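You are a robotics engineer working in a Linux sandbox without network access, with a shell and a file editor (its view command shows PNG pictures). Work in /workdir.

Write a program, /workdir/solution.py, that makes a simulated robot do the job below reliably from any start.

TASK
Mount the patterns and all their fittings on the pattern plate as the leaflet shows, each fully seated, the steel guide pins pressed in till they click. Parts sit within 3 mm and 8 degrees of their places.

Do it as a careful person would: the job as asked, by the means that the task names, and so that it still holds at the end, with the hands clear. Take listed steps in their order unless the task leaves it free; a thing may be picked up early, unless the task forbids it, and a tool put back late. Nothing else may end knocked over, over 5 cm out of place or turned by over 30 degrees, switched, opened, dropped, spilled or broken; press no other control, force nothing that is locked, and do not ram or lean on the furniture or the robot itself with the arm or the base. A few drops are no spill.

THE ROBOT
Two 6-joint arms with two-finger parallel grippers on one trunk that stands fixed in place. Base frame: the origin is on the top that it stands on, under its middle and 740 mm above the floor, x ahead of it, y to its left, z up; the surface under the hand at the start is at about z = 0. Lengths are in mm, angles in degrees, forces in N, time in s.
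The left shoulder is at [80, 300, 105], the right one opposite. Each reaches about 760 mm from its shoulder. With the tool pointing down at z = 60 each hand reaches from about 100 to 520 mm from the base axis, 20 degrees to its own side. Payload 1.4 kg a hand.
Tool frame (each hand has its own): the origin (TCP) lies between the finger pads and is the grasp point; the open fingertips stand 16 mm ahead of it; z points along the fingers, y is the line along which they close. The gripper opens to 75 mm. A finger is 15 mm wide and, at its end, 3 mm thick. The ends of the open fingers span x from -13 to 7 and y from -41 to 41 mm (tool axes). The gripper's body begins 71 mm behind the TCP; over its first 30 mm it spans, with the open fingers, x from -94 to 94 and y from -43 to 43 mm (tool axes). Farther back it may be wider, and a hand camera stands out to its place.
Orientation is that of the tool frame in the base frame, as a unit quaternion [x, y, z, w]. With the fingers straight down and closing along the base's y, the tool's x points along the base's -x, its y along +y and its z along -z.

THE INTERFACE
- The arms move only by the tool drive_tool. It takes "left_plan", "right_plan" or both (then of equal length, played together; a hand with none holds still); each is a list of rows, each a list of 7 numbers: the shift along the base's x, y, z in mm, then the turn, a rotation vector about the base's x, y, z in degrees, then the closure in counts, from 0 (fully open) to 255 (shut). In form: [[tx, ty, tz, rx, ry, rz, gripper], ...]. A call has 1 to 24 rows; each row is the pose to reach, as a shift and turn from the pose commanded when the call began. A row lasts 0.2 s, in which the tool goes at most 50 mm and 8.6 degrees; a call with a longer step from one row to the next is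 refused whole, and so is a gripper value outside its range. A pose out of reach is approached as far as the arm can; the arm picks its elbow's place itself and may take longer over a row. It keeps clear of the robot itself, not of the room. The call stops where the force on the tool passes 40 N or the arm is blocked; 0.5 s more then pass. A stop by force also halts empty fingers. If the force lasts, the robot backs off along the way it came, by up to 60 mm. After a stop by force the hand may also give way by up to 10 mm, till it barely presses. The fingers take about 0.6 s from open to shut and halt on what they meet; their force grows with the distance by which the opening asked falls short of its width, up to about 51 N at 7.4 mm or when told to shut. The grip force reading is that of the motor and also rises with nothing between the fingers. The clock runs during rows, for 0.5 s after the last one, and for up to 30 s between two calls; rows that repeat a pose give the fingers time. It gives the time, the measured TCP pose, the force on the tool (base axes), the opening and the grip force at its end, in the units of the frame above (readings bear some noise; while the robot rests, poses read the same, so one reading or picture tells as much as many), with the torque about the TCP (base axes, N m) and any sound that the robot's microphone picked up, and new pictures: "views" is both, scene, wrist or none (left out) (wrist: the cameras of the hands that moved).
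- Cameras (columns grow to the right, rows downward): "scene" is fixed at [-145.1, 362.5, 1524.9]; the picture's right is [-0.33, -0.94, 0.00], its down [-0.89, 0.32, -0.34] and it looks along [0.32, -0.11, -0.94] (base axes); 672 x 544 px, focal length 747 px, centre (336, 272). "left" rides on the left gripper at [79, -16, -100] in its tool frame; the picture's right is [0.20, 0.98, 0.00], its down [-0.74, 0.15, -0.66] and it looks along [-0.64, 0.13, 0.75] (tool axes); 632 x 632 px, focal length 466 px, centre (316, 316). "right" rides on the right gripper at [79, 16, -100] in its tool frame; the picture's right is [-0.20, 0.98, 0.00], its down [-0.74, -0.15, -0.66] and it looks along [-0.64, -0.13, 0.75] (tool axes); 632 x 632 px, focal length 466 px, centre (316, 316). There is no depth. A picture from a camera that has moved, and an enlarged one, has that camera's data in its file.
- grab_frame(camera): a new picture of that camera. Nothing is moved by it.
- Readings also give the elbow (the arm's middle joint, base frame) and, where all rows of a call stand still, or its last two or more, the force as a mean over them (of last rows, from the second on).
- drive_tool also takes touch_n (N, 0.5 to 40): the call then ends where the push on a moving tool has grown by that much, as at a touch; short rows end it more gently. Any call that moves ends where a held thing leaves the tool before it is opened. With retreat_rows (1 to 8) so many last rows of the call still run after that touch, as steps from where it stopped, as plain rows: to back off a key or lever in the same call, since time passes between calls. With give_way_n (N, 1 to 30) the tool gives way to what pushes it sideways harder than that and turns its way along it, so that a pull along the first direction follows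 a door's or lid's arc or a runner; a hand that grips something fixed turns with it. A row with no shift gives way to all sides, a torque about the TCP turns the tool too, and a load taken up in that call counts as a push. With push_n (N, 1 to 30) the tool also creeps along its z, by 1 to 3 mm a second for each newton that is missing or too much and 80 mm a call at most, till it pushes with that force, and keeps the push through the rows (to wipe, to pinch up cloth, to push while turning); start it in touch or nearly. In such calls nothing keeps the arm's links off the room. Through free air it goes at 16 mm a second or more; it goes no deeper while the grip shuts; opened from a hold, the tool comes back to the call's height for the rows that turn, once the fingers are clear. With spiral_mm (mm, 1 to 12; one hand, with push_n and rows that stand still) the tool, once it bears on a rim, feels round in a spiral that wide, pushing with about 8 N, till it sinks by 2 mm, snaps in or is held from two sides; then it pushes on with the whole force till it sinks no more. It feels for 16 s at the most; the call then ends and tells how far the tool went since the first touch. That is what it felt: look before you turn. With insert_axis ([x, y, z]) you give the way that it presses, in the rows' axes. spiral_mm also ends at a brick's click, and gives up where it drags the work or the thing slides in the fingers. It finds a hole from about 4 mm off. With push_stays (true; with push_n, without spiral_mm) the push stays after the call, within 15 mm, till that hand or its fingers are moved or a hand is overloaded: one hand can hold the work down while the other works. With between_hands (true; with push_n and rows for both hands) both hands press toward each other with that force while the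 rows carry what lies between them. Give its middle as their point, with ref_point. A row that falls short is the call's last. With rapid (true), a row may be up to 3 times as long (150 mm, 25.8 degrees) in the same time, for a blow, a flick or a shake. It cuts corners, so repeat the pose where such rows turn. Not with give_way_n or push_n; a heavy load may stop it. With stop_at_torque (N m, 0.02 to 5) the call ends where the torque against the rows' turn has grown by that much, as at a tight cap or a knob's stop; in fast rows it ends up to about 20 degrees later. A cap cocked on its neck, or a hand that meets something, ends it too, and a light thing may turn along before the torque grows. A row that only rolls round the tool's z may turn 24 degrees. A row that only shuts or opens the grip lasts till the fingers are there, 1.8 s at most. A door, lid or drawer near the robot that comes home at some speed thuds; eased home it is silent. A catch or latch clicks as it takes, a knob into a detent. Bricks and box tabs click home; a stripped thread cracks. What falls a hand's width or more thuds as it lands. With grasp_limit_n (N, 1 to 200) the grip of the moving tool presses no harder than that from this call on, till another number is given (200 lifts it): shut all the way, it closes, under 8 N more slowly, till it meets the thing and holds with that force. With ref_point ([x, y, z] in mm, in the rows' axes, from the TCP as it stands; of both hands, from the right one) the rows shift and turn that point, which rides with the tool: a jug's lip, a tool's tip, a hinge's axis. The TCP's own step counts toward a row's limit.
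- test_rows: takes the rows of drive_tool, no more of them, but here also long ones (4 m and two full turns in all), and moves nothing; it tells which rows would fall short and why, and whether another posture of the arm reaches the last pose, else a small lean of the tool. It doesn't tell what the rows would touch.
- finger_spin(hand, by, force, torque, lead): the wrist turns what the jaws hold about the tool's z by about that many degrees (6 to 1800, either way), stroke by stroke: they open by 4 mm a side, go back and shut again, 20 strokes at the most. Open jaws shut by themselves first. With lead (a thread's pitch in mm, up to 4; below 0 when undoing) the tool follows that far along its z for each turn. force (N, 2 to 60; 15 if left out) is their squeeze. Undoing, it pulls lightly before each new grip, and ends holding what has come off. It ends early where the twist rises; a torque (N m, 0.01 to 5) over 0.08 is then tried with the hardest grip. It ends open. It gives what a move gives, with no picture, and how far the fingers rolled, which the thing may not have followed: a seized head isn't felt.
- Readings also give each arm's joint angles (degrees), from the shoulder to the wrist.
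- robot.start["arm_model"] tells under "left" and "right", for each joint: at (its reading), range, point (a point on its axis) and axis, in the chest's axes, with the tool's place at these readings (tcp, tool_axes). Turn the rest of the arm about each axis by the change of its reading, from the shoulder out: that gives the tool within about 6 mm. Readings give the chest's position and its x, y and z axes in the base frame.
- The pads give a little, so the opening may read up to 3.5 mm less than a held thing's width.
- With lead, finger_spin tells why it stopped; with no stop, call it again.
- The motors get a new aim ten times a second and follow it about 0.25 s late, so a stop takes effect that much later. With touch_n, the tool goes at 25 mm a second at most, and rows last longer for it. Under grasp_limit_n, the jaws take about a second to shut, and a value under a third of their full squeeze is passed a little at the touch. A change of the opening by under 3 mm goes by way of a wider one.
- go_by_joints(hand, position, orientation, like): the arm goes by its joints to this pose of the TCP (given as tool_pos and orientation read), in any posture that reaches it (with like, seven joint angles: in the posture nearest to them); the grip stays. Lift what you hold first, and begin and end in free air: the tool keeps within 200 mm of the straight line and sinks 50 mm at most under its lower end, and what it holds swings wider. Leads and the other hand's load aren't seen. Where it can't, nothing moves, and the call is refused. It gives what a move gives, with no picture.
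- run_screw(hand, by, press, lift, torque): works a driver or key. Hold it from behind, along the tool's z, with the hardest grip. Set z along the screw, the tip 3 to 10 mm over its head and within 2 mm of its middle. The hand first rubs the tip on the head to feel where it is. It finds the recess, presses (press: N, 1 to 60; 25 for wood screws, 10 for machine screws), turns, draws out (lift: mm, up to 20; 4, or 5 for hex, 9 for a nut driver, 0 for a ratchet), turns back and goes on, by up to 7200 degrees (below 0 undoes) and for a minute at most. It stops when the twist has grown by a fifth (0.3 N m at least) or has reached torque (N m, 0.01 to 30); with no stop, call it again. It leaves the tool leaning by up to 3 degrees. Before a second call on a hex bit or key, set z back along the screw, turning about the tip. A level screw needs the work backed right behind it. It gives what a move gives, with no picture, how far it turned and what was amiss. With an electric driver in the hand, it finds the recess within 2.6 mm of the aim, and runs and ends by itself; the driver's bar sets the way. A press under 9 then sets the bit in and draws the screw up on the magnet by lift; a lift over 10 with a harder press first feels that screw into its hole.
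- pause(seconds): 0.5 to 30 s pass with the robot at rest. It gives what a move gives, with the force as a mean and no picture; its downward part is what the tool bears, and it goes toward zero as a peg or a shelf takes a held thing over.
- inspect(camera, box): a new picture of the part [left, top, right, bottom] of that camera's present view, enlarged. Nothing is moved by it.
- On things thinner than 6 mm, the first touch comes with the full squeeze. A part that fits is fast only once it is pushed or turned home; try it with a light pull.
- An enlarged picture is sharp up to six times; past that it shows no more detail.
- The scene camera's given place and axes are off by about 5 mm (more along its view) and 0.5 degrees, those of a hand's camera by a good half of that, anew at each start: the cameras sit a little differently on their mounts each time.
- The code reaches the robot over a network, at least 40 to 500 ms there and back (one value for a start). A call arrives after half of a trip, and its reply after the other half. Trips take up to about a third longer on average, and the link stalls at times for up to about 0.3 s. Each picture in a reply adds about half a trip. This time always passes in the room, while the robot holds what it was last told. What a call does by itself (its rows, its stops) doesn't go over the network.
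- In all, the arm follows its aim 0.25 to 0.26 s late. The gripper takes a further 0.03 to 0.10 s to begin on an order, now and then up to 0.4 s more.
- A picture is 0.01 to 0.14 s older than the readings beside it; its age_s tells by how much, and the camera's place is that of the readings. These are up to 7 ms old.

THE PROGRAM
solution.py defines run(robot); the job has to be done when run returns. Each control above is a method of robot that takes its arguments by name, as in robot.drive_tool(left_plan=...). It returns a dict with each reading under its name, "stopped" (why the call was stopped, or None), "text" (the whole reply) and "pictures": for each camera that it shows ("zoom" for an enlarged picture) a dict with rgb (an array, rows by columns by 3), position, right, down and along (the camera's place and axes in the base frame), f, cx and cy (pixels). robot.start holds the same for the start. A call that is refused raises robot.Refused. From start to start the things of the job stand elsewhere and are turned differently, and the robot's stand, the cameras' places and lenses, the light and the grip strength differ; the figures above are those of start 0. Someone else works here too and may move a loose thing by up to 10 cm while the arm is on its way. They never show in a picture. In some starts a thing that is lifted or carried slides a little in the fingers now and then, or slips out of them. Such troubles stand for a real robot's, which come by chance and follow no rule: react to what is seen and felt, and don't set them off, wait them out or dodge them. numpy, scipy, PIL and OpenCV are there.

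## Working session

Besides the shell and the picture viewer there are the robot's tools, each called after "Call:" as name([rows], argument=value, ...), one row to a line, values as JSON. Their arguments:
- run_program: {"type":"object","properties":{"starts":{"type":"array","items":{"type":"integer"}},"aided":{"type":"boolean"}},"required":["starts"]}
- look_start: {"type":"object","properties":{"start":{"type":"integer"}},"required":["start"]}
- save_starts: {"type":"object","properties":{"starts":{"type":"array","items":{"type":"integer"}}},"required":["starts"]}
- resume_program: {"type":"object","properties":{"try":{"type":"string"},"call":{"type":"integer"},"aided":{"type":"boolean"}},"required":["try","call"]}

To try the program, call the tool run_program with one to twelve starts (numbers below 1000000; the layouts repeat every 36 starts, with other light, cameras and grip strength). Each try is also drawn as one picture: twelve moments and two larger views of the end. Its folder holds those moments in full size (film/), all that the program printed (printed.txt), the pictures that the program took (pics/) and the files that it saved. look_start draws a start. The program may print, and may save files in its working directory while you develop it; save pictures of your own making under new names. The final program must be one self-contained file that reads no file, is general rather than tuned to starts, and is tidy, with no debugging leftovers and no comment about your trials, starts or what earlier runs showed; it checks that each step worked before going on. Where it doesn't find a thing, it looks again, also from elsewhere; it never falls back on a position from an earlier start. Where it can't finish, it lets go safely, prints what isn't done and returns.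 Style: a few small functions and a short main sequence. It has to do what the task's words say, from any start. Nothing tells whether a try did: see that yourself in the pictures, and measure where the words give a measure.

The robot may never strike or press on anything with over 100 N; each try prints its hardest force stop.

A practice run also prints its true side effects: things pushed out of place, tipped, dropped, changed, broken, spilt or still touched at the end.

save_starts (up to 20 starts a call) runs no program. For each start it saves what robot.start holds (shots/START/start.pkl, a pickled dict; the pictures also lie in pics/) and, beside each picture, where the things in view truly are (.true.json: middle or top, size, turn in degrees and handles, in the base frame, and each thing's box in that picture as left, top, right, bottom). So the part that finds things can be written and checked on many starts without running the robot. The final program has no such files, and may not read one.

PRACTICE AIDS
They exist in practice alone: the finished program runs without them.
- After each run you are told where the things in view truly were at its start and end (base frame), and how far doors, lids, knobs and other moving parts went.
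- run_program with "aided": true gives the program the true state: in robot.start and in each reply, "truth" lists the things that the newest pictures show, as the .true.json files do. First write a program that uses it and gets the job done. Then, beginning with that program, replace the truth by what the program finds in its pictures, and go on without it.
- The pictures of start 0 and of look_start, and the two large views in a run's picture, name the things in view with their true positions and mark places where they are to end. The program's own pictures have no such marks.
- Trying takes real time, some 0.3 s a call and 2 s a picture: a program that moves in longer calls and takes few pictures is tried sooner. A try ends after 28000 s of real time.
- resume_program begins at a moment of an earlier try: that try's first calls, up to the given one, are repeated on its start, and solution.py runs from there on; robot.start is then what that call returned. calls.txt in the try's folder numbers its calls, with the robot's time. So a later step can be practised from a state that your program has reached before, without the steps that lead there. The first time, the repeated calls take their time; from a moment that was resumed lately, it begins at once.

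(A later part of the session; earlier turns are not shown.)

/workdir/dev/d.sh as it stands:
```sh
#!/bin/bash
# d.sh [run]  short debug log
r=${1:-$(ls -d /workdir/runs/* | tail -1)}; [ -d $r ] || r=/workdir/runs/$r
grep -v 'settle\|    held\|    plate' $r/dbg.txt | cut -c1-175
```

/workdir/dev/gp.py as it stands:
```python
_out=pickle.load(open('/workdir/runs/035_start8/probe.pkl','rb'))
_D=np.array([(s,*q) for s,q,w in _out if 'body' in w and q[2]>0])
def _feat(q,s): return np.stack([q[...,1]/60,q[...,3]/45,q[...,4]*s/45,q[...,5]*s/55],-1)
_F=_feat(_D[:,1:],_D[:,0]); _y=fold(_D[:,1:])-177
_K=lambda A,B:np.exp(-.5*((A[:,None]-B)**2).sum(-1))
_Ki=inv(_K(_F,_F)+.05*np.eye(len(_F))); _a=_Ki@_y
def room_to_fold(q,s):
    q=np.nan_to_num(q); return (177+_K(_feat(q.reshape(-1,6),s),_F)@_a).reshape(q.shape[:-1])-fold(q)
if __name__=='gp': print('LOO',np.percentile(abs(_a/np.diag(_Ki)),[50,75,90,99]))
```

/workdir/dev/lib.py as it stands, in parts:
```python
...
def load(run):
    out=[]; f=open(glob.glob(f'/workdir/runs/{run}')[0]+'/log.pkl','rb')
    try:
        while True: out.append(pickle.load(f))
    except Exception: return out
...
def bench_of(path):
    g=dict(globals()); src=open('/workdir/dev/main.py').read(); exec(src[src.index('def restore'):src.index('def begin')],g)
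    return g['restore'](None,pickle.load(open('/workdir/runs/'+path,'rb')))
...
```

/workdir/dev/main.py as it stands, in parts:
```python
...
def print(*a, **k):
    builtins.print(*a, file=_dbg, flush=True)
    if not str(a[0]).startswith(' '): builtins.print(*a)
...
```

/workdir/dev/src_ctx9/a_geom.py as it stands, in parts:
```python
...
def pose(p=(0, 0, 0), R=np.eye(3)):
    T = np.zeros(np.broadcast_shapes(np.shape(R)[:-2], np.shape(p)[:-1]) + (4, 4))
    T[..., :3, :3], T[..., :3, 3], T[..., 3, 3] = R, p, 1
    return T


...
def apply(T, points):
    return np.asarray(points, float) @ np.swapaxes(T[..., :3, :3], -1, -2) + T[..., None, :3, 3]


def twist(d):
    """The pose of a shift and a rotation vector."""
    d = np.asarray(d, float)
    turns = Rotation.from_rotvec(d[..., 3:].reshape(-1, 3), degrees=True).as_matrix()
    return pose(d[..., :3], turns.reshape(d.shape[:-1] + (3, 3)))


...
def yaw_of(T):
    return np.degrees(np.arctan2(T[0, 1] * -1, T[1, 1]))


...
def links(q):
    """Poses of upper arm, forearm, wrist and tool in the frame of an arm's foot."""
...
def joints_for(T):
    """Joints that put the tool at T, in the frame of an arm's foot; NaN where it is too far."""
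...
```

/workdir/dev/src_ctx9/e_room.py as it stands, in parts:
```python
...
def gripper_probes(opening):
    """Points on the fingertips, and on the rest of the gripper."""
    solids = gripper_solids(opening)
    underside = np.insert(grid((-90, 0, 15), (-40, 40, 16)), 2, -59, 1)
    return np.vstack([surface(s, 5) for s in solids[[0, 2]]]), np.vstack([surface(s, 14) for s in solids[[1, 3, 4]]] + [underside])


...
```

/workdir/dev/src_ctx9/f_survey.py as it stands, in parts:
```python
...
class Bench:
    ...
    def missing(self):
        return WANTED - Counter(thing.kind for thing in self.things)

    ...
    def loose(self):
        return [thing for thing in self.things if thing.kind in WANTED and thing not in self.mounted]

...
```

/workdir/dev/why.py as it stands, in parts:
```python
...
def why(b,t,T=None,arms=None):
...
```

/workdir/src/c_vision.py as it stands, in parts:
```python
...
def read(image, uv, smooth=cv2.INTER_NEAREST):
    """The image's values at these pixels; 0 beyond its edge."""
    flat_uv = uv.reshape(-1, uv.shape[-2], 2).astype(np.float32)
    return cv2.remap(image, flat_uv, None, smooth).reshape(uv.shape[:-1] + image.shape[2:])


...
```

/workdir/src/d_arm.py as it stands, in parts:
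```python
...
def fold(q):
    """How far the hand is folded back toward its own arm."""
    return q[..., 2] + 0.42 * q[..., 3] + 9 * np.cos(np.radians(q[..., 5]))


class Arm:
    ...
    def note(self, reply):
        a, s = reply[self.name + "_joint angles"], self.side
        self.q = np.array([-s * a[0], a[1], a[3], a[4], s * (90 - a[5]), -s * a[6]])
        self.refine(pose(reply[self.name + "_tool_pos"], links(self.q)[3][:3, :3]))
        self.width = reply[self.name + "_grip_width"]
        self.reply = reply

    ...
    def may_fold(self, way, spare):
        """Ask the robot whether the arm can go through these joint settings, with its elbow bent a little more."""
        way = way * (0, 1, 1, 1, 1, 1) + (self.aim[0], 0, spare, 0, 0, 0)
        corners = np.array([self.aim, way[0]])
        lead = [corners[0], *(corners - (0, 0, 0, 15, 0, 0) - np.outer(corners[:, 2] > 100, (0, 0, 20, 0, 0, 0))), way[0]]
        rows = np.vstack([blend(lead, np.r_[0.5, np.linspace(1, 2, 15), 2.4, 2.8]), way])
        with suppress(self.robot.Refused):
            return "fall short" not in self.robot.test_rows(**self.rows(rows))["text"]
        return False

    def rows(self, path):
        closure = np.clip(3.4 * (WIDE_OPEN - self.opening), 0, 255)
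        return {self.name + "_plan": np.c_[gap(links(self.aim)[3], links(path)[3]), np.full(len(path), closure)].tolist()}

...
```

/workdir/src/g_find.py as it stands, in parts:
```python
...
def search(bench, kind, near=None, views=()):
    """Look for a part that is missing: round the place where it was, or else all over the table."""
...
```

```bash
cd /workdir; cat src/g_find.py; sed -n '/^def gripper_solids/,/^$/p' src/*.py; sed -n '/^def links/,$p' src/a_geom.py
```

```text
# ------------------------------------------------------- finding the parts

BEARINGS = RING[::2, :2]
RESTING = (12, 12, 2, 1.5, 1.5, 12)  # how far a guess at a resting thing may be off
TUMBLED = (5, 5, 5, 8, 8, 8)  # one at a thing that may lie anyhow
STILL = (1, 1, 0.5, 0.3, 0.3, 0.3)  # and a pose that is only being checked


def cleaned(mask, size):
    return cv2.morphologyEx(mask.astype(np.uint8), cv2.MORPH_OPEN, np.ones((size, size)))


def colour_masks(view):
    """Masks of what stands out from the table, each with the colours that a part there may have."""
    r, g, b = np.moveaxis(np.log(view.rgb + 8), -1, 0)
    red, gold = r - g, g - b
    table = ((view.open > 0) & (abs(red + gold - 0.5) < 0.3) & (abs(red - gold) < 0.2))[::4, ::4]
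    red0, gold0, light0 = (np.median(np.append(a[::4, ::4][table], usual)) for a, usual in ((red, 0.22), (gold, 0.22), (r, 5)))
    grey = (red + gold < (red0 + gold0) / 2) & (red + gold > -0.5) & (red > -0.3)
    masks = [(red - red0 > 0.25, ["red"]), ((gold - gold0 > 0.25) & (abs(red - red0) < 0.3), ["yellow"]),
             ((red < -0.3) & (gold > 0), ["green"]), ((red + gold < -0.5) & (gold < 0), ["blue"]),
             (grey, ["black", "steel"]), (grey & (r < light0 - 0.5), ["black"])]
    return [(cleaned(mask & view.open, 3), colours) for mask, colours in masks]


def patches(view):
    """The outline of each patch that the view shows whole, with the colours that a part there may have."""
    inner = cv2.erode(view.open, np.ones((5, 5)), borderValue=0)
    for mask, colours in colour_masks(view):
        for contour in cv2.findContours(mask, cv2.RETR_EXTERNAL, cv2.CHAIN_APPROX_NONE)[0]:
            outline = contour[:, 0].astype(float)
            if len(outline) > 12 and read(inner, outline).mean() > 0.85:
                yield outline, colours


def covered(view, things):
    return view.paint(np.zeros_like(view.open), [solid for thing in things for solid in thing.solids], 1, 4)


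def match_outline(view, outline, points, stance, level, turns):
    """The resting pose in which the points cover the outline best, and by how many mm they miss it."""
    reach = (outline @ BEARINGS.T).max(0) + 0.5
    anchor = apply(stance, points).mean(0)
    uv = np.tile(outline.mean(0), (len(turns), 1))
    for _ in range(3):
        places = view.ground(uv, level + anchor[Z])
        poses = pose(places, rot(Z, turns)) @ pose(-anchor) @ stance
        miss = reach - (view.project(apply(poses, points)) @ BEARINGS.T).max(1)
        uv += 2 * miss @ BEARINGS / len(BEARINGS)
    miss = np.sqrt((miss ** 2).mean(1)) * view.local(places)[:, Z] / view.focal
    return poses[miss.argmin()], miss.min()


def guesses(bench, view, outline, kinds):
    """Things that would look like the outline, the likeliest first."""
    found = []
    for kind in kinds:
        shape = SHAPES[kind]
        for lying, stance in enumerate(shape.stances):
            turns = np.arange(0, 360 if lying else shape.symmetry or 1, 6)
            cap = shape.corners[shape.corners[:, Z] > 2 * shape.centre[Z] - 1]
            for points in [shape.corners] + [cap] * (shape.colour in ("steel", "black") and not lying):
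                for level in (0, PLATE_TOP):
                    sunk = shape.peg * (level > 0 and not lying)
                    T, miss = match_outline(view, outline, points, stance, level - sunk, turns)
                    thing = Thing(kind, T, level if sunk else -10)
                    if miss < (9 if lying and shape.colour == "steel" else 5) and bench.level(thing.middle) == level:
                        found.append((miss, thing))
    return [thing for _, thing in sorted(found, key=lambda entry: entry[0])[:3]]


def showing(view, thing, others):
    """How much of a thing a view shows."""
    if view.local(thing.middle)[Z] < 60:
        return 0
    uv = view.project(thing.corners)
    return read(view.open, uv).mean() > 0.4 and (read(unhidden(view, thing, others), uv) == 2).mean()


def confirm(thing, views, others=(), reach=10, sigma=RESTING):
    """Move a thing, in the ways it may be far off, to where the nearest views show it, and score how well they agree."""
    nearest = sorted(views, key=lambda view: norm(view.local(thing.middle)))
    fits = [fit(view, [thing], sigma, reach, others=others) for view in islice((v for v in nearest if showing(v, thing, others) > 0.7), 4)]
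    thing.score = sum(found.share for found in fits) / (len(fits) + 0.25)
    fits = [found for found in fits if found.share > 0.5]
    if fits and sigma is not STILL:
        axes, free, step = pose(thing.middle), np.greater(sigma, 3), np.zeros(6)
        weights = np.array([inv(found.spread + np.eye(6))[free][:, free] for found in fits])
        moves = np.array([untwist(inv(axes) @ found.move @ axes)[free] for found in fits])
        step[free] = np.linalg.solve(weights.sum(0), np.einsum("nij,nj->i", weights, moves))
        thing.pose = axes @ twist(step) @ inv(axes) @ thing.pose
    return thing


def overlap(a, b):
    """Whether the centre of one thing lies within the other."""
    return any(outside(t.corners[hull(t.corners[:, :2])], other.middle[None])[0] < 2 for t, other in ((a, b), (b, a)))


def identify(bench, views):
    """Add the parts that the views show and that are not yet known."""
    found, parts = [], bench.parts()
    for view in views:
        known = parts + [t for t in found if t.score > 0.7]
        taken = covered(view, known + [bench.leaflet])
        for outline, colours in patches(view):
            if read(taken, outline).mean() < 0.6:
                options = guesses(bench, view, outline, [kind for kind in WANTED if SHAPES[kind].colour in colours])
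                found += [confirm(thing, views, known) for thing in options]
    for thing in sorted(found, key=lambda t: -t.score):
        if thing.score > (0.58 if thing.kind in bench.missing() else 0.68) and not any(overlap(thing, t) for t in parts):
            parts.append(thing)
            bench.things.append(thing)
            if len(views) < 20: print("    new", thing.kind, thing.middle, round(thing.score, 2), round(thing.pose[Z, Z], 1))  #DBG


def observe(bench, view, wanted=None):
    """Bring the loose parts up to date with a close view."""
    for thing in bench.loose():
        if thing is not view.arm.held and norm(view.local(thing.middle)) < 350 and showing(view, thing, bench.things) > 0.7:
            others, shifts = [t for t in bench.things if t is not thing], sight_shifts(view, thing, (0, 0), (5, -5))
            tries = [confirm(replace(thing, pose=shift @ thing.pose), [view], others, reach) for shift, reach in zip(shifts, (16, 7, 12, 12))]
            best = np.argmax([seen.score for seen in tries] - np.array([0, 0, 0.1, 0.1]))
            seen = tries[best]
            if seen.score > (0.3 if thing.shape.colour == "steel" else 0.4):
                thing.pose = inv(shifts[best]) @ seen.pose
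            elif thing is wanted or sum(t.kind == thing.kind for t in bench.things) > WANTED[thing.kind]:
                print("    gone", thing.kind, thing.middle, round(seen.score, 2))  #DBG
                bench.forget(thing, thing.middle)
    identify(bench, [view])


def traces(bench, view):
    """Masks of a view: the patches of edges that nothing known explains, and the bare table or plate."""
    (front, right), (back, left) = bench.table + [[20], [-20]]
    plain = view.paint(np.zeros_like(view.open), [np.array(block((front, back), (right, left), 0), float)], 1)
    view.paint(plain, [solid for thing in bench.things if thing is not bench.plate for solid in thing.solids] + SOLES, 0, 6)
    view.paint(plain, bench.leaflet.solids + MAST + [apply(bench.plate.pose, LETTERING)], 0, 12)
    for edge, depth in ((RECESS_EDGE, PLATE_TOP - RECESS_FLOOR), (PLATE_RIM, PLATE_TOP)):
        for ends in view.project(apply(bench.plate.pose, edge[:, None] - [(0, 0, 0), (0, 0, depth)])).clip(-999, 1999):
            cv2.line(plain, *ends.astype(int), 0, 13)
    plain &= cv2.erode(view.open, np.ones((9, 9)))
    light = cv2.GaussianBlur(np.log(view.rgb + 30), (0, 0), 1.2)
    sharp = cleaned(plain & (norm(np.dstack(np.gradient(light, axis=(0, 1))), axis=2) > 0.035), 2)
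    joined, fresh = cv2.morphologyEx(sharp, cv2.MORPH_CLOSE, np.ones((21, 21))), np.zeros_like(plain)
    for contour in cv2.findContours(joined, cv2.RETR_EXTERNAL, cv2.CHAIN_APPROX_SIMPLE)[0]:
        middle, size, _ = cv2.minAreaRect(contour)
        if (min(size) - 4) * view.local(view.ground(middle, 10))[Z] / view.focal > 11:
            cv2.fillConvexPoly(fresh, cv2.convexHull(contour), 1)
    return cv2.erode(fresh, np.ones((3, 3))), plain > (joined | fresh)


def stray_spots(bench, views, places):
    """The middles of the spaces round the places that several views show filled by something unknown, the surest first."""
    points = places[:, None] + grid((-10, 10, 10), (-10, 10, 10), (-12, 44, 8))
    votes = sum(read(np.subtract(*traces(bench, view), dtype=np.float32), view.project(points))
                * (view.local(points)[..., Z] > 60) for view in views) + np.zeros(points.shape[:2])
    free = Room(MAST + FEET + [solid for thing in bench.things for solid in thing.solids]).clear(points[:, :, None], 2, 0)
    points, votes, spots = points[free & (votes >= 2)], votes[free & (votes >= 2)], []
    while len(votes):
        near = norm((points - points[votes.argmax()])[:, :2], axis=1) < 60
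        spots.append((votes[near].sum(), np.average(points[near], 0, (votes[near] / votes.max()) ** 4)))
        points, votes = points[~near], votes[~near]
    print("    spots", [(int(n), p.round().tolist()) for n, p in sorted(spots, key=lambda entry: -entry[0])[:5]])  #DBG
    return [spot for support, spot in sorted(spots, key=lambda entry: -entry[0]) if support > 15]


def tumbled_poses(views, masks, shape, spot):
    """The poses in which a part best fills the unexplained patches round a spot without sticking out of them."""
    points, clues = shape.corners[::1 + len(shape.corners) // 70] - shape.centre, []
    for view, (fresh, bare) in zip(views, masks):
        scale, uv = view.local(spot)[Z] / view.focal, np.argwhere(fresh)[:, ::-1]
        uv = uv[norm(uv - view.project(spot), axis=1) * scale < norm(points, axis=1).max() + 15]
        depth = cv2.distanceTransform(bare.astype(np.uint8), cv2.DIST_L2, 3)
        clues.append((view, scale, (uv @ BEARINGS.T).max(0, initial=-1e4), depth * scale))

    def misfit(poses):
        corners = apply(poses, points)
        total = (-corners[..., Z].min(1)).clip(0)
        for view, scale, reach, depth in clues:
            uv = view.project(corners)
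            total += ((reach - (uv @ BEARINGS.T).max(1)) * scale).clip(0, 8).mean(1) + 3 * read(depth, uv).clip(0, 8).mean(1)
        return total

    poses = pose(spot, twist(RANDOM.normal(0, 50, (1500, 6)) * (1, 1, 1, 1, 1, 0))[:, :3, :3] @ rot(Z, RANDOM.uniform(0, 360, 1500)))
    poses = poses[np.argsort(misfit(poses))]
    for count, size in zip(np.geomspace(250, 6, 30).astype(int), np.geomspace(1, 0.08, 30)):
        steps = twist(RANDOM.normal(0, size, (count, 1500 // count, 6)) * (7, 7, 7, 15, 15, 15))
        steps[:, 0] = np.eye(4)
        tries = poses[:count, None] @ steps
        costs = misfit(tries.reshape(-1, 4, 4)).reshape(count, -1)
        poses = tries[np.arange(count), costs.argmin(1)][np.argsort(costs.min(1))]
    return poses @ pose(-shape.centre)


def make_out(bench, views, spot):
    """The missing part that the views show best at a spot, however it lies."""
    masks = [traces(bench, view) for view in views]
    floor = max(bench.level(spot + 20 * way) or 0 for way in RING[::9]) - 1.5
    found = [Thing(kind, T, floor) for kind in bench.missing() for T in tumbled_poses(views, masks, SHAPES[kind], spot)]
    for thing, (reach, sigma) in product(found, ((10, TUMBLED), (6, TUMBLED), (4, STILL))):
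        confirm(thing, views, bench.things, reach, sigma)
    print("FALLEN", bench.robot.n, spot, [(t.kind[:5], t.middle.round().tolist(), t.pose[:3, Z].round(2).tolist(), round(float(t.score), 2)) for t in sorted(found, key=lambda t: -t.score)[:3]])  #DBG
    return max(found, key=lambda thing: thing.score)


def examine(bench, arm, spot):
    """Look at a spot from all round, and add the part that is there."""
    missing, views = bench.missing(), sweep(bench, arm, spot[None], 6, limit=6)
    for view in views:
        known = fit(view, [bench.plate] + bench.parts(), (4, 4, 3, 1, 1, 1), 16, pose(spot), bench.things)
        print("    examine", spot.round(), untwist(inv(pose(spot)) @ known.move @ pose(spot)), known.count, known.misses)  #DBG
        view.camera = inv(known.move) @ view.camera if known.share > 0.5 and known.count > 40 else view.camera
    identify(bench, views)
    if bench.missing() == missing:
        for spot in stray_spots(bench, views, spot * (1, 1, 0) + grid((-30, 30, 30), (-30, 30, 30), (20, 20, 1)))[:1]:
            thing = make_out(bench, views, spot)
            bench.things += [thing] * int(thing.score > 0.4)


def search(bench, kind, near=None, views=()):
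    """Look for a part that is missing: round the place where it was, or else all over the table."""
    views, examined = list(views), []
    for radius, arm in product((np.inf,) if near is None else (50, 140, 260), sorted(bench.arms, key=lambda a: a.strain(near))):
        places = territory(bench, arm)
        places = places if near is None else places[norm(places - near, axis=1) < radius]
        if len(places) and kind in bench.missing():
            bench.unseen = UNSEEN
            more = sweep(bench, arm, places, 3, views, 8)
            identify(bench, more)
            views += more
            for spot in stray_spots(bench, views, places)[:3] if kind in bench.missing() else ():
                if kind in bench.missing() and all(norm(spot - other) > 40 for other in examined):
                    examined.append(spot)
                    examine(bench, min(bench.arms, key=lambda a: a.strain(spot)), spot)
            bench.unseen = []


def locate_plate(bench):
    """Find the plate with the fixed camera, swinging the arms aside where they hide it."""
    plates = [find_plate(bench.overview(bench.robot.start))]
    for swings in ((70, 35, 0), (0,), (105, 50), (35, 0)):
        for arm in bench.arms:
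            bench.choose_rest(arm, swings)
            bench.park(arm)
        plates.append(find_plate(bench.overview()))
        if max(plate.score for plate in plates) > 0.22:
            break
    for arm in bench.arms:
        bench.choose_rest(arm, (70, 35, 0))
    return max(plates, key=lambda plate: plate.score)


def survey(bench):
    """Learn where the arms truly are, and where everything stands."""
    for arm in bench.arms:
        arm.follow(arm.q + (TUCKED - arm.q) * (0, 0.5, 0.5, 0.5, 0, 0))
    bench.plate = plate = locate_plate(bench)
    leaflet, views = inv(plate.pose) @ bench.leaflet.pose, []
    for arm in bench.arms:
        views += calibrate(bench, arm)
        bench.leaflet.pose = plate.pose @ leaflet
        views += sweep(bench, arm, territory(bench, arm), 3, [view for view in views if view.arm is arm])
    for view in views:
        view.camera = view.arm.camera(view.q)
    bench.mounted = [plate] + [Thing("bush", plate.pose @ flat(x, y, PLATE_TOP), PLATE_TOP) for x, y in BUSHES]
    bench.things = bench.mounted + find_rack(bench, views)
    identify(bench, views[::-1])
    bench.unseen = []
    for kind in bench.missing():
        search(bench, kind, views=views)


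def find_rack(bench, views):
    """The rack, as the brightest patch of wood in a map put together from the views."""
    places = np.stack(np.broadcast_arrays(np.arange(-150, 900, 4)[:, None], np.arange(-950, 950, 4), RACK_TOP), -1)
    total, count = np.zeros((2, *places.shape[:2]))
    for view in views:
        r, g, b = np.moveaxis(np.log(view.rgb + 8), -1, 0)
        wood = (view.open > 0) & (r - b > 0.2) & (r - g < 0.4) & (g - b < 0.7)
        if wood.any():
            uv, local = view.project(places), view.local(places)
            weight = read(wood.astype(np.uint8), uv) * (local[..., Z] > 60) / norm(local, axis=2) ** 2
            total += weight * (read(g, uv) - np.percentile(g[wood], 35) > 0.25)
            count += weight
    bright = cleaned(total > 0.6 * count + 1e-7, 7)
    options = []
    for contour in cv2.findContours(bright, cv2.RETR_EXTERNAL, cv2.CHAIN_APPROX_NONE)[0]:
        (x, y), size, turn = cv2.minAreaRect(places[contour[:, 0, 1], contour[:, 0, 0], :2].astype(np.float32))
        options.append((norm(np.sort(size) - (122, 253)), flat(x, y, 0, turn + 90 * (size[0] < size[1]))))
    return [Thing("rack", T, score=miss) for miss, T in sorted(options, key=lambda option: option[0])[:1] if miss < 80]
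def gripper_solids(opening):
    """The fingers and the body of a gripper in its tool frame, as pairs of rectangles."""
    cuts = [(16, -9, 3), (-12, -32, 8), (-59, -90, 25)]
    fingers = [[block((back, 5), (side * opening / 2, side * (opening / 2 + thick)), z) for z, back, thick in pair]
               for side in (-1, 1) for pair in (cuts[:2], cuts[1:])]
    half = max(45, opening / 2 + 32)
    return np.array(fingers + [[block((-100, 6), (-half, half), z) for z in (-59, -95)]], float)

def links(q):
    """Poses of upper arm, forearm, wrist and tool in the frame of an arm's foot."""
    q = np.asarray(q, float)
    upper = pose(R=rot(Z, q[..., 0])) @ pose(SHOULDER, rot(Y, q[..., 1]))
    fore = upper @ pose((0, 0, UPPER_ARM), rot(Y, q[..., 2]))
    wrist = fore @ pose(FOREARM, rot(Y, q[..., 3]))
    return upper, fore, wrist, wrist @ pose((0, 0, WRIST), rot(X, q[..., 4]) @ rot(Z, q[..., 5])) @ pose(HAND)


def joints_for(T):
    """Joints that put the tool at T, in the frame of an arm's foot; NaN where it is too far."""
    R = T[..., :3, :3]
    w = T[..., :3, 3] - R @ HAND
    yaw = np.degrees(np.arctan2(w[..., 1], w[..., 0]))
    M = rot(Z, -yaw) @ R
    pitch = np.arctan2(M[..., 0, 2], M[..., 2, 2]) % (2 * np.pi)
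    r = np.hypot(w[..., 0], w[..., 1]) - SHOULDER[0] - WRIST * np.sin(pitch)
    z = w[..., 2] - SHOULDER[2] - WRIST * np.cos(pitch)
    fore = norm(FOREARM)
    cosine = (r * r + z * z - UPPER_ARM ** 2 - fore ** 2) / (2 * UPPER_ARM * fore)
    bend = np.arccos(np.where(abs(cosine) < 1, cosine, np.nan))
    shoulder = np.arctan2(r, z) - np.arctan2(fore * np.sin(bend), UPPER_ARM + fore * np.cos(bend))
    elbow = bend + np.arctan2(-FOREARM[0], FOREARM[2])
    swing, roll = np.arcsin(np.clip(-M[..., 1, 2], -1, 1)), np.arctan2(M[..., 1, 0], M[..., 1, 1])
    return np.degrees(np.stack([np.radians(yaw), shoulder, elbow, pitch - shoulder - elbow, swing, roll], -1))


def pointing(yaw, tilt):
    """Fingers down, leaning by tilt toward the heading yaw, and closing across it."""
    return rot(Z, yaw) @ rot(Y, 180 - np.asarray(tilt))
```

```bash
cd /workdir; cat > /tmp/a.py <<'E'
exec(open('/workdir/dev/why.py').read())
L=load('041_start13')
b=bench_of('041_start13/snap_577.pkl')
a=b.arms[0]; r=b.arms[1]
for n,name,kw,rep in L:
    if n in (613,647,682,714,749):
        a.note(rep); r.note(rep)
        T=a.foot@links(a.q)[3]
        tips,rest=gripper_probes(40)
        P=apply(T,rest); d=norm(P[:,:2]-(60,-300),axis=1); k=d.argmin()
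        print(n,a.q.round(),'tcp',T[:3,3].round(),'nearest body pt',P[k].round(),rest[k].round(),d[k].round(), 'tips',norm(apply(T,tips)[:,:2]-(60,-300),axis=1).min().round(), 'rq',r.q.round(), [l for l in rep['text'].split('\n') if 'reach' in l])
t=[t for t in b.loose() if t.kind=='gate block'][0]; print(t.middle,yaw_of(t.pose)); why(b,t)
b=bench_of('041_start20/snap_1445.pkl'); print([(t.kind,t.middle) for t in b.loose()], b.missing())
b=bench_of('041_start20/snap_2260.pkl'); print([(t.kind,t.middle) for t in b.loose()], b.missing())
E
python3 /tmp/a.py; dev/d.sh 041_start20 | sed -n '/FAILURE 957/,$p' | grep -v "low \|rub \|press\|check" | cut -c1-200 | head -70
```

```text
613 [-73.  45.  63.  44.  36.  44.] tcp [ 147. -233.   56.] nearest body pt [ 109. -242.  169.] [-100.  -31.  -59.] 76.0 tips 89.0 rq [-34. -29.  73.  75.   1.   1.] ["left hand out of reach, approached as far as the arm can: row 1 (row 1: the arm would meet the robot's body; short by 14.0 mm and 0.0 degrees)"]
647 [-73.  46.  62.  45.  37.  45.] tcp [ 148. -234.   48.] nearest body pt [ 110. -243.  162.] [-100.  -31.  -59.] 76.0 tips 89.0 rq [-34. -29.  73.  75.   1.   1.] ["left hand out of reach, approached as far as the arm can: row 1 (row 1: the arm would meet the robot's body; short by 9.0 mm and 0.0 degrees)"]
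682 [-74.  48.  57.  50.  30.  43.] tcp [ 148. -231.   51.] nearest body pt [  92. -243.  162.] [-100.  -45.  -59.] 65.0 tips 90.0 rq [-34. -29.  73.  75.   1.   1.] ["left hand out of reach, approached as far as the arm can: row 1 (row 1: the arm would meet the robot's body; short by 18.0 mm and 1.0 degrees)"]
714 [-73.  45.  64.  43.  36.  44.] tcp [ 148. -233.   54.] nearest body pt [ 110. -242.  167.] [-100.  -31.  -59.] 76.0 tips 89.0 rq [-34. -29.  73.  75.   1.   1.] ["left hand out of reach, approached as far as the arm can: row 1 (row 1: the arm would meet the robot's body; short by 13.0 mm and 0.0 degrees)"]
749 [-74.  48.  57.  51.  31.  43.] tcp [ 149. -231.   52.] nearest body pt [  93. -243.  163.] [-100.  -45.  -59.] 66.0 tips 90.0 rq [-34. -29.  73.  75.   2.   1.] ["left hand out of reach, approached as far as the arm can: row 1 (row 1: the arm would meet the robot's body; short by 16.0 mm and 1.0 degrees)"]
[ 136.52 -254.77    8.95] 51.71624656621112
left all=2448 dir=2256 ik=840 h0=476 h15=467 h45=434 tips=218 rest=57 arm=15 fold=15
   best leeway [-85.  35.  95.   3. -11. -12.] [ 87.  81.  71.  84.  76. 105.  83. 139.] pad [ 0.  4. 15.] lean 50.0 True
   best leeway [-85.  35.  95.   4. -11. -12.] [ 87.  81.  71.  83.  76. 105.  83. 139.] pad [ 0.  4. 17.] lean 50.0 True
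   best leeway [-85.  34.  95.   4. -11. -12.] [ 87.  82.  71.  83.  76. 105.  83. 139.] pad [ 0.  4. 19.] lean 50.0 True
right all=2448 dir=2256 ik=2256 h0=703 h15=690 h45=672 tips=629 rest=178 arm=137 fold=0
   best leeway [ 55.  16. 133.  71.   8. -12.] [117. 100.  40.  16.  79. 105.  16.  63.] pad [ 3.  0. 13.] lean 40.0 True
   best leeway [ 55.  15. 134.  71.   8. -12.] [117. 101.  39.  16.  79. 105.  16.  62.] pad [ 0.  0. 13.] lean 40.0 True
   best leeway [ 64.  19. 134.  71.  12. -15.] [108.  97.  39.  16.  75. 102.  16.  62.] pad [ 3.  0. 13.] lean 45.0 True
[('riser pin', array([ -10.92, -260.34,   31.  ]))] Counter()
[] Counter({'riser pin': 1})
FAILURE 957 riser pin it is nowhere to be seen
    spots []
    spots []
FAILURE 998 riser pin it is nowhere to be seen
    spots []
    spots [(14, [11.0, -96.0, 16.0])]
FAILURE 1037 riser pin it is nowhere to be seen
    spots []
    spots [(102, [335.0, -68.0, 33.0]), (2, [-20.0, -280.0, 8.0])]
    examine [335. -68.  33.] [-1.  -0.4  0.5 -0.1 -0.1  0.2] 359 52
    examine [335. -68.  33.] [ 0.4 -0.1  0.9 -0.4 -0.3 -0.3] 181 20
    examine [335. -68.  33.] [ 0.7  0.1  1.   0.5  0.3 -0. ] 194 7
    examine [335. -68.  33.] [ 1.1 -0.7 -0.3 -0.1 -0.4  0. ] 213 22
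    examine [335. -68.  33.] [-0.1  0.2  0.8 -0.2 -0.5  0.1] 446 36
    examine [335. -68.  33.] [ 1.2 -1.8  2.   0.  -0.3 -0.1] 274 55
    spots [(2, [355.0, -68.0, 24.0])]
FAILURE 1089 riser pin it is nowhere to be seen
    spots []
    spots [(16, [6.0, -92.0, 23.0])]
    examine [  6. -92.  23.] [ 0.9  0.8 -0.1 -0.3 -0.4 -0.1] 256 9
    examine [  6. -92.  23.] [ 0.7 -0.4 -0.3 -0.1 -0.2  0. ] 162 18
    examine [  6. -92.  23.] [ 0.8 -0.5 -1.8 -0.2 -0.1 -0. ] 132 22
    examine [  6. -92.  23.] [ 0.9 -1.  -1.3 -0.4  0.1  0.2] 52 8
    examine [  6. -92.  23.] [ 0.5 -1.7 -2.  -0.7 -0.1  0.1] 48 24
    examine [  6. -92.  23.] [ 0.1 -0.8 -1.6 -0.6 -0.1  0. ] 80 16
    spots [(9, [7.0, -90.0, 9.0])]
FAILURE 1142 riser pin it is nowhere to be seen
A riser pin could not be mounted: it is nowhere to be seen.
  guide pin [ 14. -73.  32.] up 1.0 right c5.8 w16.0 tilt -10 pad [-3. -3. 34.] final True [340. -40.] call 1147 q [ 118.  -14.  137.   56.    7. -109.]
    new riser pin [ -10.9 -260.3   31. ] 0.8 1.0
    take [-0.1 -0.1 -1.5 -0.3 -0.  -0.2] 0.86 [ 1.4  0.7  0.   0.   0.  -2.8]
    grip 14.8 16.0 [-0.4  0.6 -0.5 -0.2 -0.   0.1] [0.5, -0.9, -0.3]
    holder [ 0.3 -0.2 -0.   0.   0.   0. ] 1.0 53
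    holder [ 0.3 -0.3 -0.  -0.   0.  -0. ] 1.0 41
   peck 1176 13 (0, 0) 13 [-0.4  0.7 -2.   0.1  0.1  0.1] [0.6, 0.9, 0.2]
  guide pin [ 301. -421.   32.] up 1.0 right c11.1 w16.0 tilt 40 pad [ 0.  0. 36.] final True [172. 284.] call 1255 q [-11. -11. 137.  37.  34.  55.]
    take [ 0.4 -2.4  1.5  0.  -0.2 -0.4] 0.97 [-0.5  0.3  0.   0.   0.  -2. ]
    grip 14.8 16.0 [ 0.3 -0.1  0.6 -0.1 -0.2  0.1] [0.2, 0.1, -0.8]
    holder [-0.1 -0.2 -0.   0.1 -0.   0. ] 1.0 60
    holder [-0.1 -0.2 -0.1  0.  -0.  -0. ] 1.0 48
   [stopped] 1291 stopped in row 8 (right hand): the arm was blocked; the commanded pose is now the measured one
FAILURE 1291 guide pin the arm met something
      down 0 [ 0.8  0.2  0.6  0.2 -0.3 -0.3] [0.7, 0.4, -0.1]
      down -4 [ 2.6  1.9  0.6  0.5 -1.1  0. ] [-0.4, -0.6, 1.1]
  guide pin [ 354. -135.   32.] up 1.0 left c10.1 w16.0 tilt -20 pad [ 1. -4. 44.] final True [172. 284.] call 1376 q [ -45.   54.   48.   75.   20. -105.]
    take [ 0.3  0.1 -2.2  0.   0.1 -0.1] 0.77 [ 3.5 -0.3  0.   0.   0.   4.2]
    grip 14.6 16.0 [-0.  -0.8  0.3 -0.2 -0.2  0.1] [-0.7, 0.5, 0.2]
    holder [ 0.  0. -0.  0.  0. -0.] 1.0 89
    holder [ 0.   0.   0.1  0.   0.  -0. ] 1.0 64
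   peck 1410 12 (0, 0) 12 [ 1.3  0.4 -5.8  0.  -0.  -0.1] [-0.7, 0.0, -4.9]
FAILURE 1588 riser pin no hand can take it
    spots []
    spots []
    spots [(127, [-13.0, -248.0, 30.0])]
    spots []
    new riser pin [ -12.3 -260.9   31. ] 0.89 1.0
FAILURE 1755 riser pin no hand can take it
    spots []
    spots []
    spots [(4, [-10.0, -240.0, 20.0])]
    new riser pin [ -11.3 -259.8   31. ] 0.89 1.0
FAILURE 1926 riser pin no hand can take it
    spots []
    spots []
    new riser pin [ -14.7 -262.9   31. ] 0.79 1.0
FAILURE 2083 riser pin no hand can take it
    spots []
    spots []
    spots [(50, [-11.0, -249.0, 20.0])]
    spots []
```

```bash
cd /workdir; cat dev/near.py; cat > /tmp/a.py <<'E'
exec(open('/workdir/dev/why.py').read())
b=bench_of('041_start20/snap_1445.pkl'); t=b.loose()[0]; print(t.middle, b.table, b.arms[1].errors.round(1)); why(b,t)
L=load('041_start20')
for n,name,kw,rep in L:
    if 1445<n<1590 and name=='test_rows' and (n<1456 or n%12==0):
        print(n,len(kw.get('right_plan',[])),rep['text'][:330].replace('\n',' | '))
E
python3 /tmp/a.py
```

```text
__name__='x'; exec(open('/workdir/dev/plansim.py').read()); __name__='gp'; exec(open('/workdir/dev/gp.py').read())
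class R: pass
def bench_truth(s):
    r=R(); r.start=pickle.load(open(f'shots/{s}/start.pkl','rb')); b=Bench(r); T=truth_of(s)
    plate=find_plate(b.overview(r.start))
    if plate.score<.2: (x0,y0),(x1,y1)=b.table; plate=Thing('plate',flat(x0+420,(y0+y1)/2,0,-90))
    b.plate=plate; b.mounted=[plate] + [Thing("bush", plate.pose @ flat(x, y, PLATE_TOP), PLATE_TOP) for x, y in BUSHES]; b.things=list(b.mounted)
    for t in T:
        k='rack' if 'rack' in t['name'] else t['name']
        if k not in WANTED and k!='rack': continue
        sh=SHAPES[k]; lying=t.get('tilt',0)>45
        b.things.append(Thing(k,flat(*t['centre'][:2],0 if lying else t['foot_top_z'][0],t['yaw'])@sh.stances[lying]))
    for a in b.arms: b.choose_rest(a,(70,35,0))
    b.unseen=[]; return b
[ -10.92 -260.34   31.  ] [[-170 -580]
 [ 720  780]] [-2.4 -1.3  1.1 -0.1 -0.7  1.   0.   0.5 -0.  -3.1  1.7  3.2 -1.1  0.   1.3  0.1 -0.   0.1]
left all=4968 dir=3240 ik=904 h0=404 h15=383 h52.0=336 tips=289 rest=12 arm=0 fold=0
   best leeway [-95.  29.  99.  -2.  10.   5.] [ 77.  87.  74.  85.  77. 112.  81. 135.] pad [ 1.  4. 46.] lean 55.0 False
   best leeway [-95.  31.  98.  -4.  10.   5.] [ 77.  85.  74.  83.  77. 112.  82. 136.] pad [ 0.  0. 37.] lean 55.0 False
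   best leeway [-95.  32.  99.  -5.  10.   5.] [ 77.  84.  74.  82.  77. 112.  82. 136.] pad [ 0.  0. 29.] lean 55.0 False
right all=4968 dir=3240 ik=3240 h0=560 h15=488 h52.0=257 tips=257 rest=235 arm=162 fold=0
   best leeway [147.   3. 135.  74.  -2.  -3.] [ 25.  91.  38.  13.  85. 114.  13.  56.] pad [-3.  2. 29.] lean 30.0 False
   best leeway [157.   2. 135.  74.   1.  -8.] [ 15.  90.  38.  13.  86. 109.  13.  55.] pad [-4.  1. 29.] lean 30.0 False
   best leeway [138.   2. 135.  74.  -5.   2.] [ 34.  90.  38.  13.  82. 115.  12.  55.] pad [-3.  3. 29.] lean 30.0 False
1448 21 right hand would fall short: row 19, 20, 21 (row 19: the arm would meet the robot's body; short by 20.0 mm and 5.0 degrees; no clear posture reaches the last pose from here)
1449 21 right hand would fall short: row 19, 20, 21 (row 19: the arm would meet the robot's body; short by 26.0 mm and 6.0 degrees; no clear posture reaches the last pose from here)
1450 21 right hand would fall short: row 19, 20, 21 (row 19: the arm would meet the robot's body; short by 5.0 mm and 1.0 degrees; no clear posture reaches the last pose from here)
1451 21 right hand would fall short: row 19, 20, 21 (row 19: the arm would meet the robot's body; short by 7.0 mm and 2.0 degrees; no clear posture reaches the last pose from here)
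1452 21 right hand would fall short: row 19, 20, 21 (row 19: the arm would meet the robot's body; short by 24.0 mm and 6.0 degrees; no clear posture reaches the last pose from here)
1453 21 right hand would fall short: row 19, 20, 21 (row 19: the arm would meet the robot's body; short by 21.0 mm and 5.0 degrees; no clear posture reaches the last pose from here)
1454 21 right hand would fall short: row 19, 20, 21 (row 19: the arm would meet the robot's body; short by 21.0 mm and 5.0 degrees; no clear posture reaches the last pose from here)
1455 21 right hand would fall short: row 19, 20, 21 (row 19: the arm would meet the robot's body; short by 12.0 mm and 3.0 degrees; no clear posture reaches the last pose from here)
1464 21 right hand would fall short: row 19, 20, 21 (row 19: the arm would meet the robot's body; short by 16.0 mm and 4.0 degrees; no clear posture reaches the last pose from here)
1476 21 right hand would fall short: row 18, 19, 20, 21 (row 18: the arm would meet the robot's body; short by 5.0 mm and 1.0 degrees; no clear posture reaches the last pose from here)
1488 21 right hand would fall short: row 18, 19, 20, 21 (row 18: the arm would meet the robot's body; short by 7.0 mm and 2.0 degrees; no clear posture reaches the last pose from here)
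1500 21 right hand would fall short: row 19, 20, 21 (row 19: the arm would meet the robot's body; short by 6.0 mm and 1.0 degrees; no clear posture reaches the last pose from here)
1512 21 right hand would fall short: row 19, 20, 21 (row 19: the arm would meet the robot's body; short by 18.0 mm and 4.0 degrees; no clear posture reaches the last pose from here)
1524 21 right hand would fall short: row 19, 20, 21 (row 19: the arm would meet the robot's body; short by 8.0 mm and 2.0 degrees; no clear posture reaches the last pose from here; it does with the tool turned by [1.0, 25.0, -16.0] degrees about the base axes)
1536 21 right hand would fall short: row 21 (row 21: the arm would meet the robot's body; short by 17.0 mm and 4.0 degrees; no clear posture reaches the last pose from here)
1548 21 right hand would fall short: row 20, 21 (row 20: the arm would meet the robot's body; short by 26.0 mm and 15.0 degrees; no clear posture reaches the last pose from here)
1560 21 right hand would fall short: row 19, 20, 21 (row 19: the arm would meet the robot's body; short by 5.0 mm and 1.0 degrees; no clear posture reaches the last pose from here)
1572 21 right hand would fall short: row 19, 20, 21 (row 19: the arm would meet the robot's body; short by 17.0 mm and 4.0 degrees; no clear posture reaches the last pose from here)
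1584 0 every row is in reach
```

```bash
cd /workdir; cat > /tmp/a.py <<'E'
exec(open('/workdir/dev/why.py').read())
import re
b=bench_of('041_start20/snap_1445.pkl'); a=b.arms[1]
L=load('041_start20'); out=[]
for n,name,kw,rep in L:
    if 'right_tool_pos' in rep: a.note(rep)
    if n>1445 and name=='test_rows' and 'right_plan' in kw and len(kw['right_plan'])==21:
        T=links(a.aim if n<1600 else a.rest)[3]; rows=np.array(kw['right_plan'])[-3:,:6]
        P=pose(T[:3,3]+rows[:,:3],twist(rows)[:,:3,:3]@T[:3,:3]); q=joints_for(P)
        m=re.search(r'row ([\d, ]+)\(.*short by ([\d.]+)',rep['text'])
        if n<1590: out.append((fold(q)[2],n,q[2].round(),fold(q).round(1),np.hypot(*P[2,:2,3]).round(),P[2,2,3].round(),m.groups() if m else 'ok'))
for o in sorted(out,key=lambda o:o[0])[:50]: print(*o[1:])
E
python3 /tmp/a.py; cat dev/probe3.py
```

```text
1552 [ 73.  19. 129.  80.  -2.  -3.] [172.4 171.8 171.1] 82.0 49.0 ('20, 21 ', '8.0')
1555 [ 73.  18. 129.  79.   2.  -7.] [172.6 172.  171.4] 81.0 49.0 ('20, 21 ', '27.0')
1525 [ 73.  22. 128.  83.  -2.  -3.] [172.5 174.2 172.2] 73.0 58.0 ('20, 21 ', '26.0')
1547 [ 73.  18. 130.  79.  -6.   0.] [173.3 172.8 172.4] 78.0 49.0 ('20, 21 ', '12.0')
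1543 [ 73.  14. 131.  78.  -2.  -3.] [172.7 172.6 172.4] 80.0 49.0 ('20, 21 ', '31.0')
1575 [ 73.  17. 131.  79.   5. -10.] [173.3 172.8 172.4] 80.0 48.0 ('20, 21 ', '9.0')
1529 [ 73.  22. 129.  83.   2.  -6.] [172.8 174.5 172.6] 72.0 58.0 ('20, 21 ', '31.0')
1526 [ 73.  22. 129.  83.  -6.  -0.] [172.9 174.6 172.6] 74.0 58.0 ('20, 21 ', '4.0')
1551 [ 73.  13. 131.  78.   1.  -7.] [172.9 172.9 172.7] 79.0 48.0 ('20, 21 ', '35.0')
1545 [ 73.  13. 131.  78.  -5.   1.] [173.  173.  172.8] 80.0 49.0 ('20, 21 ', '12.0')
1534 [ 73.  12. 131.  80.  -2.  -3.] [173.6 173.9 173.4] 76.0 57.0 ('19, 20, 21 ', '4.0')
1482 [ 73.  22. 130.  83.  -2.  -3.] [173.7 175.4 173.4] 67.0 59.0 ('20, 21 ', '34.0')
1574 [ 73.  15. 131.  80.   5. -10.] [173.8 174.5 173.5] 76.0 56.0 ('20, 21 ', '29.0')
1500 [ 73.  14. 132.  78.  -2.  -3.] [173.9 173.8 173.6] 73.0 49.0 ('19, 20, 21 ', '6.0')
1539 [ 73.  11. 131.  79.   2.  -7.] [173.8 174.1 173.7] 75.0 56.0 ('19, 20, 21 ', '6.0')
1486 [ 73.  22. 130.  83.   2.  -6.] [174.  175.7 173.8] 66.0 59.0 ('19, 20, 21 ', '6.0')
1536 [ 73.  11. 131.  79.  -5.   1.] [173.9 174.2 173.8] 76.0 57.0 ('21 ', '17.0')
1483 [ 73.  22. 130.  83.  -6.  -0.] [174.1 175.8 173.8] 68.0 59.0 ('20, 21 ', '19.0')
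1507 [ 73.  13. 132.  78.   1.  -7.] [174.1 174.1 173.9] 73.0 48.0 ('19, 20, 21 ', '7.0')
1502 [ 73.  13. 132.  78.  -5.   1.] [174.2 174.2 174. ] 74.0 49.0 ('20, 21 ', '12.0')
1530 [ 73.  17. 133.  78.   5. -10.] [175.2 174.9 174.5] 70.0 49.0 ('19, 20, 21 ', '7.0')
1491 [ 73.  12. 132.  80.  -2.  -3.] [174.8 175.1 174.6] 69.0 57.0 ('19, 20, 21 ', '11.0')
1566 [ 73.  10. 133.  79.   5. -11.] [174.6 174.8 174.7] 75.0 56.0 ('20, 21 ', '34.0')
1457 [ 73.  14. 133.  78.  -2.  -3.] [175.1 175.  174.8] 67.0 49.0 ('19, 20, 21 ', '15.0')
1487 [ 73.  17. 133.  79.   5. -10.] [175.7 175.2 174.8] 68.0 50.0 ('19, 20, 21 ', '11.0')
1496 [ 73.  11. 133.  79.   2.  -7.] [175.  175.3 174.9] 69.0 56.0 ('19, 20, 21 ', '13.0')
1493 [ 73.  11. 133.  79.  -5.   1.] [175.1 175.4 175. ] 70.0 57.0 ('20, 21 ', '24.0')
1540 [ 73.   0. 133.  79.  -2.  -3.] [173.9 174.6 175. ] 76.0 64.0 ('19, 20, 21 ', '5.0')
1464 [ 73.  13. 134.  78.   1.  -7.] [175.3 175.3 175.1] 66.0 49.0 ('19, 20, 21 ', '16.0')
1459 [ 73.  13. 134.  78.  -5.   1.] [175.4 175.4 175.2] 67.0 49.0 ('20, 21 ', '30.0')
1546 [ 73.  -0. 133.  79.   1.  -8.] [174.1 174.8 175.3] 76.0 64.0 ('19, 20, 21 ', '6.0')
1542 [ 73.   0. 133.  79.  -5.   2.] [174.1 174.9 175.4] 77.0 65.0 ('21 ', '10.0')
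1557 [ 73.  10. 134.  79.  -9.   5.] [175.4 175.8 175.7] 73.0 57.0 ('20, 21 ', '33.0')
1448 [ 73.  12. 133.  80.  -2.  -3.] [176.  176.3 175.8] 63.0 57.0 ('19, 20, 21 ', '20.0')
1520 [ 73.  10. 134.  79.   5. -11.] [175.8 176.  175.9] 69.0 56.0 ('19, 20, 21 ', '8.0')
1535 [ 73.   1. 135.  76.  -2.  -3.] [174.6 175.7 176.1] 72.0 55.0 ('19, 20, 21 ', '10.0')
1453 [ 73.  11. 134.  79.   2.  -7.] [176.2 176.5 176.1] 62.0 56.0 ('19, 20, 21 ', '21.0')
1570 [ 73.  -1. 134.  78.   4. -13.] [174.7 175.6 176.1] 75.0 63.0 ('20, 21 ', '34.0')
1450 [ 73.  11. 134.  79.  -5.   1.] [176.3 176.6 176.2] 64.0 57.0 ('19, 20, 21 ', '5.0')
1497 [ 73.   0. 134.  79.  -2.  -3.] [175.1 175.8 176.2] 70.0 63.0 ('19, 20, 21 ', '12.0')
1538 [ 73.   0. 135.  76.   1.  -8.] [174.8 176.  176.3] 72.0 55.0 ('19, 20, 21 ', '10.0')
1549 [ 73.  -1. 134.  78.  -8.   6.] [174.9 175.9 176.4] 77.0 65.0 ('20, 21 ', '28.0')
1537 [ 73.   0. 135.  76.  -5.   2.] [174.9 176.1 176.4] 73.0 55.0 ('20, 21 ', '20.0')
1503 [ 73.  -0. 135.  79.   1.  -8.] [175.3 176.  176.5] 69.0 63.0 ('19, 20, 21 ', '13.0')
1499 [ 73.   0. 135.  79.  -5.   2.] [175.3 176.1 176.6] 70.0 63.0 ('20, 21 ', '18.0')
1511 [ 73.  10. 135.  79.  -9.   5.] [176.6 177.  176.9] 67.0 57.0 ('19, 20, 21 ', '7.0')
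1477 [ 73.  10. 135.  79.   5. -11.] [177.  177.2 177.1] 62.0 56.0 ('19, 20, 21 ', '17.0')
1563 [ 73.  -1. 136.  76.   4. -13.] [175.5 176.8 177.2] 72.0 54.0 ('19, 20, 21 ', '6.0')
1492 [ 73.   1. 136.  76.  -2.  -3.] [175.8 176.9 177.3] 66.0 54.0 ('19, 20, 21 ', '17.0')
1524 [ 73.  -1. 136.  78.   4. -13.] [175.9 176.8 177.3] 69.0 62.0 ('19, 20, 21 ', '8.0')
def run(robot):
    import pickle, re
    np.set_printoptions(precision=1, suppress=True, linewidth=200)
    arm = Arm(robot, 'right')
    print([(j['at'], j['range']) for j in robot.start['arm_model']['right']['joints']] if 'joints' in robot.start['arm_model']['right'] else robot.start['arm_model']['right'].keys())
    arm.follow(arm.q + (TUCKED - arm.q) * (0, 0.5, 0.5, 0.5, 0, 0))
    arm.follow(np.array([0, -10, 110, 70, 0, 0.]))
    arm.opening = 42; arm.grip(42)
    out = []
    rs = np.arange(130, 60, -4.)
    T0 = links(arm.aim)[3]
    for z in (22, 50):
        for lean in (10, 20, 30, 40, 45, 50, 55):
            for head in range(-105, 106, 15):
                R = pointing(head, -lean)
                T = pose(np.c_[rs, 0 * rs, z + 0 * rs], R) @ pose(-PAD)
                q = joints_for(T)
                q0 = joints_for(pose((190, 0, z + 40), R) @ pose(-PAD))
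                if np.isnan(q).any() or np.isnan(q0).any() or abs(q[0, 5]) > 119 or q[8, 3] > 96: continue
                lead = blend([arm.aim, q0, q[0]], [.25, .5, .75, 1, 1.33, 1.67])
                try: text = robot.test_rows(**arm.rows(np.vstack([lead, q])))['text']
                except robot.Refused as e: text = 'refused ' + str(e)
                out.append((z, lead, head, lean, q, text))
    pickle.dump(out, open('probe.pkl', 'wb'))
    print(len(out))
```

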